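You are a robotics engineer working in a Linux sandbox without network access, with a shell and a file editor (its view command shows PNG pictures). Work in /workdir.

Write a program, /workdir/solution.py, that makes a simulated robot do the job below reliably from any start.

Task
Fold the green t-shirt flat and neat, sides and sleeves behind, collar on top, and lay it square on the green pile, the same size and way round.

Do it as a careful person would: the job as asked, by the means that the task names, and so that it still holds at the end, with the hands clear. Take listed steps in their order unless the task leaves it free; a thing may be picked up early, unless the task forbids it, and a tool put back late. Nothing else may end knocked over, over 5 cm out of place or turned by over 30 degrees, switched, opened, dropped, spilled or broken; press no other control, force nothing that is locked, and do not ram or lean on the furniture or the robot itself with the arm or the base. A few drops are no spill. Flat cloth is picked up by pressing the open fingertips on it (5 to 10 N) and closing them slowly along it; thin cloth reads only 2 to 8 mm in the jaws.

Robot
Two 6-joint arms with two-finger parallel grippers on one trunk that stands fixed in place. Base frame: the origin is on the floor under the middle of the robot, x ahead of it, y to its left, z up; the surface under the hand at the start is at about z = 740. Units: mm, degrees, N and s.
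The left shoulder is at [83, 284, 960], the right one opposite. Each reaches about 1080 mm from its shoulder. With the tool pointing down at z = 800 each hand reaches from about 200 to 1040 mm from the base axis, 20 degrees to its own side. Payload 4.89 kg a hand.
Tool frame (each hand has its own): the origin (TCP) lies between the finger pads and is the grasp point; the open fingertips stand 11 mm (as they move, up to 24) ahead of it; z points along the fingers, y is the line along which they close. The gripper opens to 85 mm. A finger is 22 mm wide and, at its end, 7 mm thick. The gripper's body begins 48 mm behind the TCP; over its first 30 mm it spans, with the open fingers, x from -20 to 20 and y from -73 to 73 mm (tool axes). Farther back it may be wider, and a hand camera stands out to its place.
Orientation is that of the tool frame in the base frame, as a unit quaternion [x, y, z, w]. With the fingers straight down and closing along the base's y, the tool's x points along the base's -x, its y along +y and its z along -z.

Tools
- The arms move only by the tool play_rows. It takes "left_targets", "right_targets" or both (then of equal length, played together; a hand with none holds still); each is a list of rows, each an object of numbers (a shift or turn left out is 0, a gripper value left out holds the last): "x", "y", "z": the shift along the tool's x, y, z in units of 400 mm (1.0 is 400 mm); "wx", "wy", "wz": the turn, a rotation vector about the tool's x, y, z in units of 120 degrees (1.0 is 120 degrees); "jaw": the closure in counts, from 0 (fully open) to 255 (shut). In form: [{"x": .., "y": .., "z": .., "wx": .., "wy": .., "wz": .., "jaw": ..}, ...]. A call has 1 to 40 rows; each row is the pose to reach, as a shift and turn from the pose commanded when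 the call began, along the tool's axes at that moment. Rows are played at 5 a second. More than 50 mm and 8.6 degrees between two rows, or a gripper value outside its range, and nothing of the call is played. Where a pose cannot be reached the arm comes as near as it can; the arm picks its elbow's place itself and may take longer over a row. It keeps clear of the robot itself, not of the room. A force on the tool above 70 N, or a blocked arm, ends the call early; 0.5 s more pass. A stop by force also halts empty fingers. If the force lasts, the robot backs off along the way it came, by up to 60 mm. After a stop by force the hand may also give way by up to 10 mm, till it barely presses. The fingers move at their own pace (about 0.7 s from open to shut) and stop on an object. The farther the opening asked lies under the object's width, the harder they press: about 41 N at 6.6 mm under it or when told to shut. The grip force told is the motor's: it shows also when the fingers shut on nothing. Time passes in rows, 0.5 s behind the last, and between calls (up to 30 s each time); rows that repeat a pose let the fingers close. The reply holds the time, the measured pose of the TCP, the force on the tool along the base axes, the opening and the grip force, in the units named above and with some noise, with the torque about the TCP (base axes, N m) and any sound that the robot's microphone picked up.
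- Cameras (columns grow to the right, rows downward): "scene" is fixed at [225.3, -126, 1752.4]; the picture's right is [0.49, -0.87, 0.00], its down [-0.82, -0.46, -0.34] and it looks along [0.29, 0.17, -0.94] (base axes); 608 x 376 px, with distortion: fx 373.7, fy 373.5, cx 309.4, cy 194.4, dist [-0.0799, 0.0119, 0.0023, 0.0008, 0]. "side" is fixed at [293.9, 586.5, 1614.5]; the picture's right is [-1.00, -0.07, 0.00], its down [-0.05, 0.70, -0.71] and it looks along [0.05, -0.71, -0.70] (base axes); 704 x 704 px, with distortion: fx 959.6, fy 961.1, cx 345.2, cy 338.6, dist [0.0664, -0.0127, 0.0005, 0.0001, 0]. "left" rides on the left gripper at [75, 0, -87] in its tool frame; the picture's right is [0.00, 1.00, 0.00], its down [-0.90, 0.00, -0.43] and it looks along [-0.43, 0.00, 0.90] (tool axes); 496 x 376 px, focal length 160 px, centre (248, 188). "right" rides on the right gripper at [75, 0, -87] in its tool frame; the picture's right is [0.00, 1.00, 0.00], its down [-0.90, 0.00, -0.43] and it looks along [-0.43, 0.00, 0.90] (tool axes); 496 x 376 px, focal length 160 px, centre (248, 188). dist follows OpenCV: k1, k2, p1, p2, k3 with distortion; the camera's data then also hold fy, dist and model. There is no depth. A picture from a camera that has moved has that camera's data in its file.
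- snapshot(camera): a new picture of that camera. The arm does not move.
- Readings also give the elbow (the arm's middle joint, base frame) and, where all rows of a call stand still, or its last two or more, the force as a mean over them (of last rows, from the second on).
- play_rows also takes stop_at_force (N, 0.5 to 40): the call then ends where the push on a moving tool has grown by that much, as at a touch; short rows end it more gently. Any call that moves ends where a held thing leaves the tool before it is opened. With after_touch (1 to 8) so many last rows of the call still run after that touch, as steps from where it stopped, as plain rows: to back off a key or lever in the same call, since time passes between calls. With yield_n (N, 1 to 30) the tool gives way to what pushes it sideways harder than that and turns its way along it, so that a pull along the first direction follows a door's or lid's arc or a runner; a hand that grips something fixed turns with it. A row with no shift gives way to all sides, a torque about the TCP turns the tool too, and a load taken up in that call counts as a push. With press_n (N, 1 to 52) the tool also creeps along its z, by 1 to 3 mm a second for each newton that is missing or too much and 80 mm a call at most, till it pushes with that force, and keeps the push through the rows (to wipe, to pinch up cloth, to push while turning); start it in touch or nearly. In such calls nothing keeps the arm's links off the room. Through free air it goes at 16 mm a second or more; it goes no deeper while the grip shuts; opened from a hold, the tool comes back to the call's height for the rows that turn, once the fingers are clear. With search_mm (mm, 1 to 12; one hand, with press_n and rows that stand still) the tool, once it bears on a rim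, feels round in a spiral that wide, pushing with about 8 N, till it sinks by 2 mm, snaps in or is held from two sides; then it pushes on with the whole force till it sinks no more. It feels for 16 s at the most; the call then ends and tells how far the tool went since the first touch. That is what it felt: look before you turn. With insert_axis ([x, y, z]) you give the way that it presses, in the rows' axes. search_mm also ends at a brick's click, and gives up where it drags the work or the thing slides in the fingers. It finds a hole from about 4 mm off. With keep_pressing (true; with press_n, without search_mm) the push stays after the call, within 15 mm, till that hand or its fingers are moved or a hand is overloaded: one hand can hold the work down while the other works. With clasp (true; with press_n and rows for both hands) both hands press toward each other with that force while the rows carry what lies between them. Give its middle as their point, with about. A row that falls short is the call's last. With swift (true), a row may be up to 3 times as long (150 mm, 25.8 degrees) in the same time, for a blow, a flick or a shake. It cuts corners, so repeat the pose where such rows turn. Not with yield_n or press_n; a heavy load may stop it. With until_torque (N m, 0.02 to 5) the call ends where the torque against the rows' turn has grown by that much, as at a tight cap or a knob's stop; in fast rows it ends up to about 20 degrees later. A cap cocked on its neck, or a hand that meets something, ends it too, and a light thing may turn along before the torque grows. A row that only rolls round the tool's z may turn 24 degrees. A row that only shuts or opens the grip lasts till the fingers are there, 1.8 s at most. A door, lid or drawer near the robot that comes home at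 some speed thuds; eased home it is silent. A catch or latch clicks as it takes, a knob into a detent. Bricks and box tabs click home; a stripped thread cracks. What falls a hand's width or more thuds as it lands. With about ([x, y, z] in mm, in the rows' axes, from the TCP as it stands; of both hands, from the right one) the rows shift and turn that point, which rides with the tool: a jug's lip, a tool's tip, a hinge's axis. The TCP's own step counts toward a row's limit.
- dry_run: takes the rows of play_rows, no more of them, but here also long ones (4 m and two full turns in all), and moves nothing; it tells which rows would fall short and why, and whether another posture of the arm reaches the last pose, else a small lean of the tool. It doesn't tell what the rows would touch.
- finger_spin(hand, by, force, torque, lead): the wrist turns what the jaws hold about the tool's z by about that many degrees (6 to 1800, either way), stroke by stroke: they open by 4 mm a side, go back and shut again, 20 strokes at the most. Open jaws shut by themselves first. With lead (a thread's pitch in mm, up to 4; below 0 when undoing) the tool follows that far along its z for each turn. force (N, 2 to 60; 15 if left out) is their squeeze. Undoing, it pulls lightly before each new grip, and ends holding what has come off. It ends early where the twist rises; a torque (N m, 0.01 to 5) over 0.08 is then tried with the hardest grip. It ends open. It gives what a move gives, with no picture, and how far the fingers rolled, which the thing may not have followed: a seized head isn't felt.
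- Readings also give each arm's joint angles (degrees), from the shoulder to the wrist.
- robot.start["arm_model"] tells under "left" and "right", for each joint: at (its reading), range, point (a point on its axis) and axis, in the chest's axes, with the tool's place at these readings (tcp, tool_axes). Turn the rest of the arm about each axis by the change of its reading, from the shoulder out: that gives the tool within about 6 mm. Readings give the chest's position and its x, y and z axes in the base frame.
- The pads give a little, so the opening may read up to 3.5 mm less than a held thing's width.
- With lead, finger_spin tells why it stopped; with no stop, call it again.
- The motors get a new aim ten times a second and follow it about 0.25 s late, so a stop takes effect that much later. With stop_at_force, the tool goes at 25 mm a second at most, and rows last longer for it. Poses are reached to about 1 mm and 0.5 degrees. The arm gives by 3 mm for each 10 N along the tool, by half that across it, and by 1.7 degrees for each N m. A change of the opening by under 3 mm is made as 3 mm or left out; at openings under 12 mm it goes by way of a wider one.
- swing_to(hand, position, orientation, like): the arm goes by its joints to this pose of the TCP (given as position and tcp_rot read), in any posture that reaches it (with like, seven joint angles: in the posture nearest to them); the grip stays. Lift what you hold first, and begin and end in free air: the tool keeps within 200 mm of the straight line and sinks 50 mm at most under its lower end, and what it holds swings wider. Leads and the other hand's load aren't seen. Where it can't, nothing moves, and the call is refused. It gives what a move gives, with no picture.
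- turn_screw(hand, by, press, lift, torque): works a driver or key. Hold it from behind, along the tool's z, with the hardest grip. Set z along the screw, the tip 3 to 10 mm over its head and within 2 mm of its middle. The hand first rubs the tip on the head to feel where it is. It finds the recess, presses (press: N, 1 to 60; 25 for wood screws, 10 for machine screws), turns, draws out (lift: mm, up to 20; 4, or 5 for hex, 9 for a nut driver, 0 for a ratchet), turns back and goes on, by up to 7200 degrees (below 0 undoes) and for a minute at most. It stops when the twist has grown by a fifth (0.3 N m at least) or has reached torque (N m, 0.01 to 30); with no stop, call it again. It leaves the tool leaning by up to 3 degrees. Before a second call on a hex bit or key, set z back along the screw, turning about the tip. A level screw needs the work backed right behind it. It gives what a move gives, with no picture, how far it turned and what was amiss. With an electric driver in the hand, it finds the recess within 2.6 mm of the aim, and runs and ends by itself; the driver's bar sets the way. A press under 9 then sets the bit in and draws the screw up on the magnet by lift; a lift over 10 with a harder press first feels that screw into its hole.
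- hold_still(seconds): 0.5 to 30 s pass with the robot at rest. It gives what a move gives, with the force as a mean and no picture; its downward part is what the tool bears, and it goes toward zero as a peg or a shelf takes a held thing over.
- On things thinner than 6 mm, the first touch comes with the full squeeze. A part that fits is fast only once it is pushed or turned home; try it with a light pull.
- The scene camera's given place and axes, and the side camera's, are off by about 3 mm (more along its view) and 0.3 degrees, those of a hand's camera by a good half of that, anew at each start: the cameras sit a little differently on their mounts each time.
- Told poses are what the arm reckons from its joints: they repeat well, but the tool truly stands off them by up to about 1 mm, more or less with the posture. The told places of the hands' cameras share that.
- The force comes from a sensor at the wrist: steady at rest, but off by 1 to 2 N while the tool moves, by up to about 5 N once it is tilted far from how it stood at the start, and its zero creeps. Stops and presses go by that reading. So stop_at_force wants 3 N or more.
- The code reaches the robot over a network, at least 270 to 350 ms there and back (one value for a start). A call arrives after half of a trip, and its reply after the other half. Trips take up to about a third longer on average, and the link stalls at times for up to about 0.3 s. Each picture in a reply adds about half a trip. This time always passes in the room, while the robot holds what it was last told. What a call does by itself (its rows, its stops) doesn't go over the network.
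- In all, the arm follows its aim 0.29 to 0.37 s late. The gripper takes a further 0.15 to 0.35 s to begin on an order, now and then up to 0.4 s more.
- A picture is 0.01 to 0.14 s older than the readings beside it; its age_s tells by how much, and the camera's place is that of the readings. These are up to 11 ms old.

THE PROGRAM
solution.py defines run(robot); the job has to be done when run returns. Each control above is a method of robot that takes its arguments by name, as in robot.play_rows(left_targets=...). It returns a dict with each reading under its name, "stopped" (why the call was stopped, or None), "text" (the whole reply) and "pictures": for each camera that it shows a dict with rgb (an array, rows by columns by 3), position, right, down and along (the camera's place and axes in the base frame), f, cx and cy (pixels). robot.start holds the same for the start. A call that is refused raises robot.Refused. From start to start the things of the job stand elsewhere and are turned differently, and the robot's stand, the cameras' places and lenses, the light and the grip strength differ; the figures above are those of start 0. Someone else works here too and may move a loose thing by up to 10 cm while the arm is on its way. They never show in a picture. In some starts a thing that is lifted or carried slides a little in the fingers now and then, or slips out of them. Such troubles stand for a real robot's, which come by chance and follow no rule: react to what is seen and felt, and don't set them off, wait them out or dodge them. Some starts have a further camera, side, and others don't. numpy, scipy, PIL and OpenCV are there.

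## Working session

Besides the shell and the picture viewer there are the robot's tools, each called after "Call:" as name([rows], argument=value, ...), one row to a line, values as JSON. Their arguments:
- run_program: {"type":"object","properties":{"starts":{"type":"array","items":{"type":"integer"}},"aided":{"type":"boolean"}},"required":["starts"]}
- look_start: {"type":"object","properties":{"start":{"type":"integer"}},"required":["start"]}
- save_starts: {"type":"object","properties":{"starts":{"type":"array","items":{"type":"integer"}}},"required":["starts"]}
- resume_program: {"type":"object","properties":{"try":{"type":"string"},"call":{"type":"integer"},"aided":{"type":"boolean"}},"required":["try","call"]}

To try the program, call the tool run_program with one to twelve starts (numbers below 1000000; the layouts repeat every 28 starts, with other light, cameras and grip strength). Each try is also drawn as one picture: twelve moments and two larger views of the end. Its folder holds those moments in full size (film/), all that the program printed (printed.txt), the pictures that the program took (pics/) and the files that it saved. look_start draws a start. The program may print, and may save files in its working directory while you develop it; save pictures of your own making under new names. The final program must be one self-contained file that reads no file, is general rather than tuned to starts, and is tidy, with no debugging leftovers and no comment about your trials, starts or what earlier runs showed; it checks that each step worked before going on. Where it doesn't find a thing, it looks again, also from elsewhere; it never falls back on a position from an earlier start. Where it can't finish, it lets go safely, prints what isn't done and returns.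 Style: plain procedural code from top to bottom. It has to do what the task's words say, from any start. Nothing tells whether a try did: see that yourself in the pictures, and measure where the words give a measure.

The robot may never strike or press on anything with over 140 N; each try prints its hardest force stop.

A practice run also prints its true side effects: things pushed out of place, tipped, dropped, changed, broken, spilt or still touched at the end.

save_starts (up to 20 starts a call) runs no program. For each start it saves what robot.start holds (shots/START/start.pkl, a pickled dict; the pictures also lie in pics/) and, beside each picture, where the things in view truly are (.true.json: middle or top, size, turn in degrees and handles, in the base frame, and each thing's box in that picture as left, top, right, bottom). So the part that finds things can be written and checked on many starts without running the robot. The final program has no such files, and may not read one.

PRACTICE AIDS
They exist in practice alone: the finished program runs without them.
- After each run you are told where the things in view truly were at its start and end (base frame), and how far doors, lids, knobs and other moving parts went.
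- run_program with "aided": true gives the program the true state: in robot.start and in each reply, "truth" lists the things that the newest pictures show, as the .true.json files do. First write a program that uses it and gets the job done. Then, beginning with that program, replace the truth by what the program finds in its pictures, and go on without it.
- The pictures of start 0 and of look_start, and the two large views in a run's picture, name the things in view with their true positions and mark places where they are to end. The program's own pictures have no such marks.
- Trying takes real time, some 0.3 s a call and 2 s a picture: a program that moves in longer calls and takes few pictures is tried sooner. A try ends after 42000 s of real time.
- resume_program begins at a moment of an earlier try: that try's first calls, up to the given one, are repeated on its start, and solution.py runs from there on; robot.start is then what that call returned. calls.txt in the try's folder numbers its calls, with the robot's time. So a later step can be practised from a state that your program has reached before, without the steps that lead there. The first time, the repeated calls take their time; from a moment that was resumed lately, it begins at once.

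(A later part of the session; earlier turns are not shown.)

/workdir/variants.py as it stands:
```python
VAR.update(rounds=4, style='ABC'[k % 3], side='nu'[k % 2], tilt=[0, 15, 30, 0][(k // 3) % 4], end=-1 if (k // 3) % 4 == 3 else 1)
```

Call:
run_program(starts=[0,1,2,3,4,5,6,7,8,9,10,11], aided=true)

```text
start 0: the program ran to its end; ended at 201 s after 86 calls; force stops 0; side effects: none; picture: runs/007_start0/film.png
truly, at the start (base frame, mm): green t-shirt middle [404.0, 13.0, 766.0], its own corners (two of the hem, then the upper outer ends) [[345.0, 7.0, 746.0], [384.0, 44.0, 742.0], [404.0, -22.0, 741.0], [445.0, 153.0, 747.0]], the middle of its top edge [454.0, 38.0, 742.0], 20% lying open; folded green t-shirt middle [486.0, -365.0, 771.0], turned -114.0 degrees; folded green t-shirt middle [481.0, -367.0, 750.0], turned -117.0 degrees
truly, at the end (base frame, mm): green t-shirt middle [442.0, -297.0, 774.0], its own corners (two of the hem, then the upper outer ends) [[588.0, -419.0, 798.0], [556.0, -527.0, 749.0], [333.0, -311.0, 785.0], [360.0, -182.0, 746.0]], the middle of its top edge [329.0, -141.0, 742.0], 46% lying open; folded green t-shirt middle [486.0, -365.0, 771.0], turned -114.0 degrees; folded green t-shirt middle [481.0, -367.0, 750.0], turned -117.0 degrees

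start 1: the program ran to its end; ended at 200 s after 86 calls; force stops 0; side effects: none; picture: runs/007_start1/film.png
truly, at the start (base frame, mm): green t-shirt middle [366.0, -85.0, 766.0], its own corners (two of the hem, then the upper outer ends) [[306.0, -88.0, 746.0], [347.0, -53.0, 742.0], [363.0, -120.0, 741.0], [414.0, 53.0, 747.0]], the middle of its top edge [416.0, -63.0, 742.0], 20% lying open; folded green t-shirt middle [428.0, -357.0, 771.0], turned -75.0 degrees; folded green t-shirt middle [430.0, -358.0, 750.0], turned -78.0 degrees
truly, at the end (base frame, mm): green t-shirt middle [399.0, -288.0, 783.0], its own corners (two of the hem, then the upper outer ends) [[461.0, -235.0, 809.0], [554.0, -403.0, 797.0], [359.0, -242.0, 786.0], [341.0, -235.0, 755.0]], the middle of its top edge [354.0, -146.0, 742.0], 33% lying open; folded green t-shirt middle [428.0, -357.0, 771.0], turned -75.0 degrees; folded green t-shirt middle [430.0, -358.0, 750.0], turned -78.0 degrees

start 2: the program ran to its end; ended at 213 s after 98 calls; force stops 0; side effects: none; picture: runs/007_start2/film.png
truly, at the start (base frame, mm): green t-shirt middle [557.0, 42.0, 766.0], its own corners (two of the hem, then the upper outer ends) [[509.0, 8.0, 746.0], [524.0, 59.0, 742.0], [574.0, 12.0, 741.0], [524.0, 184.0, 747.0]], the middle of its top edge [588.0, 88.0, 742.0], 20% lying open; folded green t-shirt middle [616.0, -265.0, 771.0], turned -105.0 degrees; folded green t-shirt middle [612.0, -275.0, 750.0], turned -108.0 degrees
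truly, at the end (base frame, mm): green t-shirt middle [541.0, -208.0, 772.0], its own corners (two of the hem, then the upper outer ends) [[740.0, -197.0, 785.0], [696.0, -358.0, 794.0], [421.0, -214.0, 751.0], [468.0, -99.0, 746.0]], the middle of its top edge [410.0, -70.0, 742.0], 49% lying open; folded green t-shirt middle [616.0, -265.0, 771.0], turned -105.0 degrees; folded green t-shirt middle [612.0, -275.0, 750.0], turned -108.0 degrees

start 3: the program ran to its end; ended at 191 s after 86 calls; force stops 1, the hardest at 82 N; side effects: none; picture: runs/007_start3/film.png
truly, at the start (base frame, mm): green t-shirt middle [592.0, -86.0, 766.0], its own corners (two of the hem, then the upper outer ends) [[537.0, -110.0, 746.0], [563.0, -62.0, 742.0], [602.0, -119.0, 741.0], [589.0, 60.0, 747.0]], the middle of its top edge [631.0, -47.0, 742.0], 20% lying open; folded green t-shirt middle [620.0, -555.0, 771.0], turned -79.0 degrees; folded green t-shirt middle [623.0, -556.0, 750.0], turned -81.0 degrees
truly, at the end (base frame, mm): green t-shirt middle [573.0, -468.0, 778.0], its own corners (two of the hem, then the upper outer ends) [[639.0, -405.0, 789.0], [763.0, -588.0, 774.0], [524.0, -435.0, 783.0], [471.0, -383.0, 761.0]], the middle of its top edge [475.0, -327.0, 742.0], 33% lying open; folded green t-shirt middle [620.0, -555.0, 771.0], turned -79.0 degrees; folded green t-shirt middle [622.0, -557.0, 750.0], turned -81.0 degrees

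start 4: the program ran to its end; ended at 195 s after 86 calls; force stops 0; side effects: none; picture: runs/007_start4/film.png
truly, at the start (base frame, mm): green t-shirt middle [555.0, -35.0, 766.0], its own corners (two of the hem, then the upper outer ends) [[504.0, -67.0, 746.0], [523.0, -16.0, 742.0], [570.0, -67.0, 741.0], [530.0, 109.0, 747.0]], the middle of its top edge [588.0, 9.0, 742.0], 20% lying open; folded green t-shirt middle [586.0, -389.0, 771.0], turned -82.0 degrees; folded green t-shirt middle [589.0, -392.0, 750.0], turned -85.0 degrees
truly, at the end (base frame, mm): green t-shirt middle [554.0, -349.0, 786.0], its own corners (two of the hem, then the upper outer ends) [[609.0, -350.0, 814.0], [679.0, -458.0, 800.0], [430.0, -388.0, 756.0], [463.0, -281.0, 748.0]], the middle of its top edge [442.0, -242.0, 742.0], 35% lying open; folded green t-shirt middle [588.0, -389.0, 771.0], turned -82.0 degrees; folded green t-shirt middle [590.0, -392.0, 750.0], turned -84.0 degrees

start 5: the program ran to its end; ended at 219 s after 95 calls; force stops 0; side effects: none; picture: runs/007_start5/film.png
truly, at the start (base frame, mm): green t-shirt middle [705.0, 26.0, 766.0], its own corners (two of the hem, then the upper outer ends) [[648.0, 9.0, 746.0], [679.0, 53.0, 742.0], [711.0, -8.0, 741.0], [718.0, 172.0, 747.0]], the middle of its top edge [749.0, 61.0, 742.0], 20% lying open; folded green t-shirt middle [734.0, -291.0, 771.0], turned -89.0 degrees; folded green t-shirt middle [732.0, -299.0, 750.0], turned -92.0 degrees
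truly, at the end (base frame, mm): green t-shirt middle [697.0, -222.0, 785.0], its own corners (two of the hem, then the upper outer ends) [[807.0, -230.0, 810.0], [840.0, -332.0, 793.0], [615.0, -209.0, 794.0], [639.0, -145.0, 766.0]], the middle of its top edge [650.0, -63.0, 742.0], 30% lying open; folded green t-shirt middle [734.0, -291.0, 771.0], turned -89.0 degrees; folded green t-shirt middle [732.0, -299.0, 750.0], turned -92.0 degrees

start 6: the program ran to its end; ended at 145 s after 67 calls; force stops 0; side effects: club tee is still touched; picture: runs/007_start6/film.png
truly, at the start (base frame, mm): green t-shirt middle [801.0, 141.0, 766.0], its own corners (two of the hem, then the upper outer ends) [[756.0, 101.0, 746.0], [766.0, 154.0, 742.0], [821.0, 112.0, 741.0], [753.0, 279.0, 747.0]], the middle of its top edge [827.0, 190.0, 742.0], 20% lying open; folded green t-shirt middle [906.0, -247.0, 771.0], turned -95.0 degrees; folded green t-shirt middle [903.0, -259.0, 750.0], turned -97.0 degrees
truly, at the end (base frame, mm): green t-shirt middle [868.0, 286.0, 753.0], its own corners (two of the hem, then the upper outer ends) [[958.0, 88.0, 755.0], [815.0, 74.0, 756.0], [704.0, 283.0, 741.0], [937.0, 395.0, 762.0]], the middle of its top edge [854.0, 448.0, 746.0], 54% lying open; folded green t-shirt middle [906.0, -247.0, 771.0], turned -95.0 degrees; folded green t-shirt middle [903.0, -259.0, 750.0], turned -97.0 degrees

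start 7: the program ran to its end; ended at 201 s after 86 calls; force stops 0; side effects: none; picture: runs/007_start7/film.png
truly, at the start (base frame, mm): green t-shirt middle [526.0, 5.0, 766.0], its own corners (two of the hem, then the upper outer ends) [[468.0, -9.0, 746.0], [501.0, 33.0, 742.0], [530.0, -29.0, 741.0], [545.0, 150.0, 747.0]], the middle of its top edge [571.0, 37.0, 742.0], 20% lying open; folded green t-shirt middle [583.0, -383.0, 771.0], turned -107.0 degrees; folded green t-shirt middle [579.0, -391.0, 750.0], turned -110.0 degrees
truly, at the end (base frame, mm): green t-shirt middle [519.0, -308.0, 780.0], its own corners (two of the hem, then the upper outer ends) [[585.0, -290.0, 805.0], [602.0, -495.0, 804.0], [488.0, -273.0, 783.0], [455.0, -236.0, 750.0]], the middle of its top edge [413.0, -163.0, 742.0], 37% lying open; folded green t-shirt middle [584.0, -383.0, 771.0], turned -107.0 degrees; folded green t-shirt middle [579.0, -391.0, 750.0], turned -110.0 degrees

start 8: the program ran to its end; ended at 199 s after 86 calls; force stops 0; side effects: none; picture: runs/007_start8/film.png
truly, at the start (base frame, mm): green t-shirt middle [461.0, 93.0, 766.0], its own corners (two of the hem, then the upper outer ends) [[406.0, 72.0, 746.0], [434.0, 118.0, 742.0], [470.0, 59.0, 741.0], [465.0, 239.0, 747.0]], the middle of its top edge [503.0, 130.0, 742.0], 21% lying open; folded green t-shirt middle [483.0, -262.0, 771.0], turned -113.0 degrees; folded green t-shirt middle [478.0, -265.0, 750.0], turned -115.0 degrees
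truly, at the end (base frame, mm): green t-shirt middle [420.0, -201.0, 774.0], its own corners (two of the hem, then the upper outer ends) [[548.0, -300.0, 805.0], [509.0, -370.0, 807.0], [363.0, -161.0, 748.0], [351.0, -125.0, 755.0]], the middle of its top edge [284.0, -68.0, 742.0], 44% lying open; folded green t-shirt middle [483.0, -262.0, 771.0], turned -113.0 degrees; folded green t-shirt middle [478.0, -265.0, 750.0], turned -115.0 degrees

start 9: the program ran to its end; ended at 140 s after 66 calls; force stops 0; side effects: club tee is still touched; picture: runs/007_start9/film.png
truly, at the start (base frame, mm): green t-shirt middle [474.0, -42.0, 766.0], its own corners (two of the hem, then the upper outer ends) [[415.0, -43.0, 746.0], [457.0, -9.0, 742.0], [471.0, -77.0, 741.0], [527.0, 94.0, 747.0]], the middle of its top edge [526.0, -22.0, 742.0], 21% lying open; folded green t-shirt middle [457.0, -395.0, 771.0], turned -93.0 degrees; folded green t-shirt middle [454.0, -406.0, 750.0], turned -95.0 degrees
truly, at the end (base frame, mm): green t-shirt middle [734.0, 49.0, 746.0], its own corners (two of the hem, then the upper outer ends) [[470.0, -76.0, 750.0], [555.0, 257.0, 742.0], [815.0, 263.0, 766.0], [837.0, -188.0, 747.0]], the middle of its top edge [753.0, 14.0, 746.0], 70% lying open

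start 10: the program ran to its end; ended at 140 s after 66 calls; force stops 0; side effects: club tee is still touched; picture: runs/007_start10/film.png
truly, at the start (base frame, mm): green t-shirt middle [631.0, -44.0, 766.0], its own corners (two of the hem, then the upper outer ends) [[571.0, -43.0, 746.0], [614.0, -11.0, 742.0], [627.0, -79.0, 741.0], [689.0, 90.0, 747.0]], the middle of its top edge [683.0, -26.0, 742.0], 21% lying open; folded green t-shirt middle [659.0, -412.0, 771.0], turned -62.0 degrees; folded green t-shirt middle [662.0, -419.0, 750.0], turned -65.0 degrees
truly, at the end (base frame, mm): green t-shirt middle [745.0, 116.0, 748.0], its own corners (two of the hem, then the upper outer ends) [[505.0, -37.0, 751.0], [572.0, 264.0, 742.0], [816.0, 285.0, 761.0], [836.0, -117.0, 757.0]], the middle of its top edge [781.0, 90.0, 761.0], 66% lying open; folded green t-shirt middle [659.0, -412.0, 771.0], turned -62.0 degrees; folded green t-shirt middle [662.0, -419.0, 750.0], turned -65.0 degrees

start 11: the program ran to its end; ended at 191 s after 86 calls; force stops 0; side effects: none; picture: runs/007_start11/film.png
truly, at the start (base frame, mm): green t-shirt middle [597.0, 30.0, 766.0], its own corners (two of the hem, then the upper outer ends) [[539.0, 18.0, 746.0], [573.0, 59.0, 742.0], [601.0, -4.0, 741.0], [623.0, 174.0, 747.0]], the middle of its top edge [644.0, 60.0, 742.0], 20% lying open; folded green t-shirt middle [648.0, -232.0, 771.0], turned -105.0 degrees; folded green t-shirt middle [643.0, -241.0, 750.0], turned -108.0 degrees
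truly, at the end (base frame, mm): green t-shirt middle [632.0, -244.0, 796.0], its own corners (two of the hem, then the upper outer ends) [[768.0, -264.0, 790.0], [701.0, -377.0, 752.0], [557.0, -247.0, 797.0], [663.0, -273.0, 786.0]], the middle of its top edge [729.0, -294.0, 791.0], 27% lying open; folded green t-shirt middle [648.0, -232.0, 771.0], turned -105.0 degrees; folded green t-shirt middle [643.0, -241.0, 750.0], turned -108.0 degrees
```

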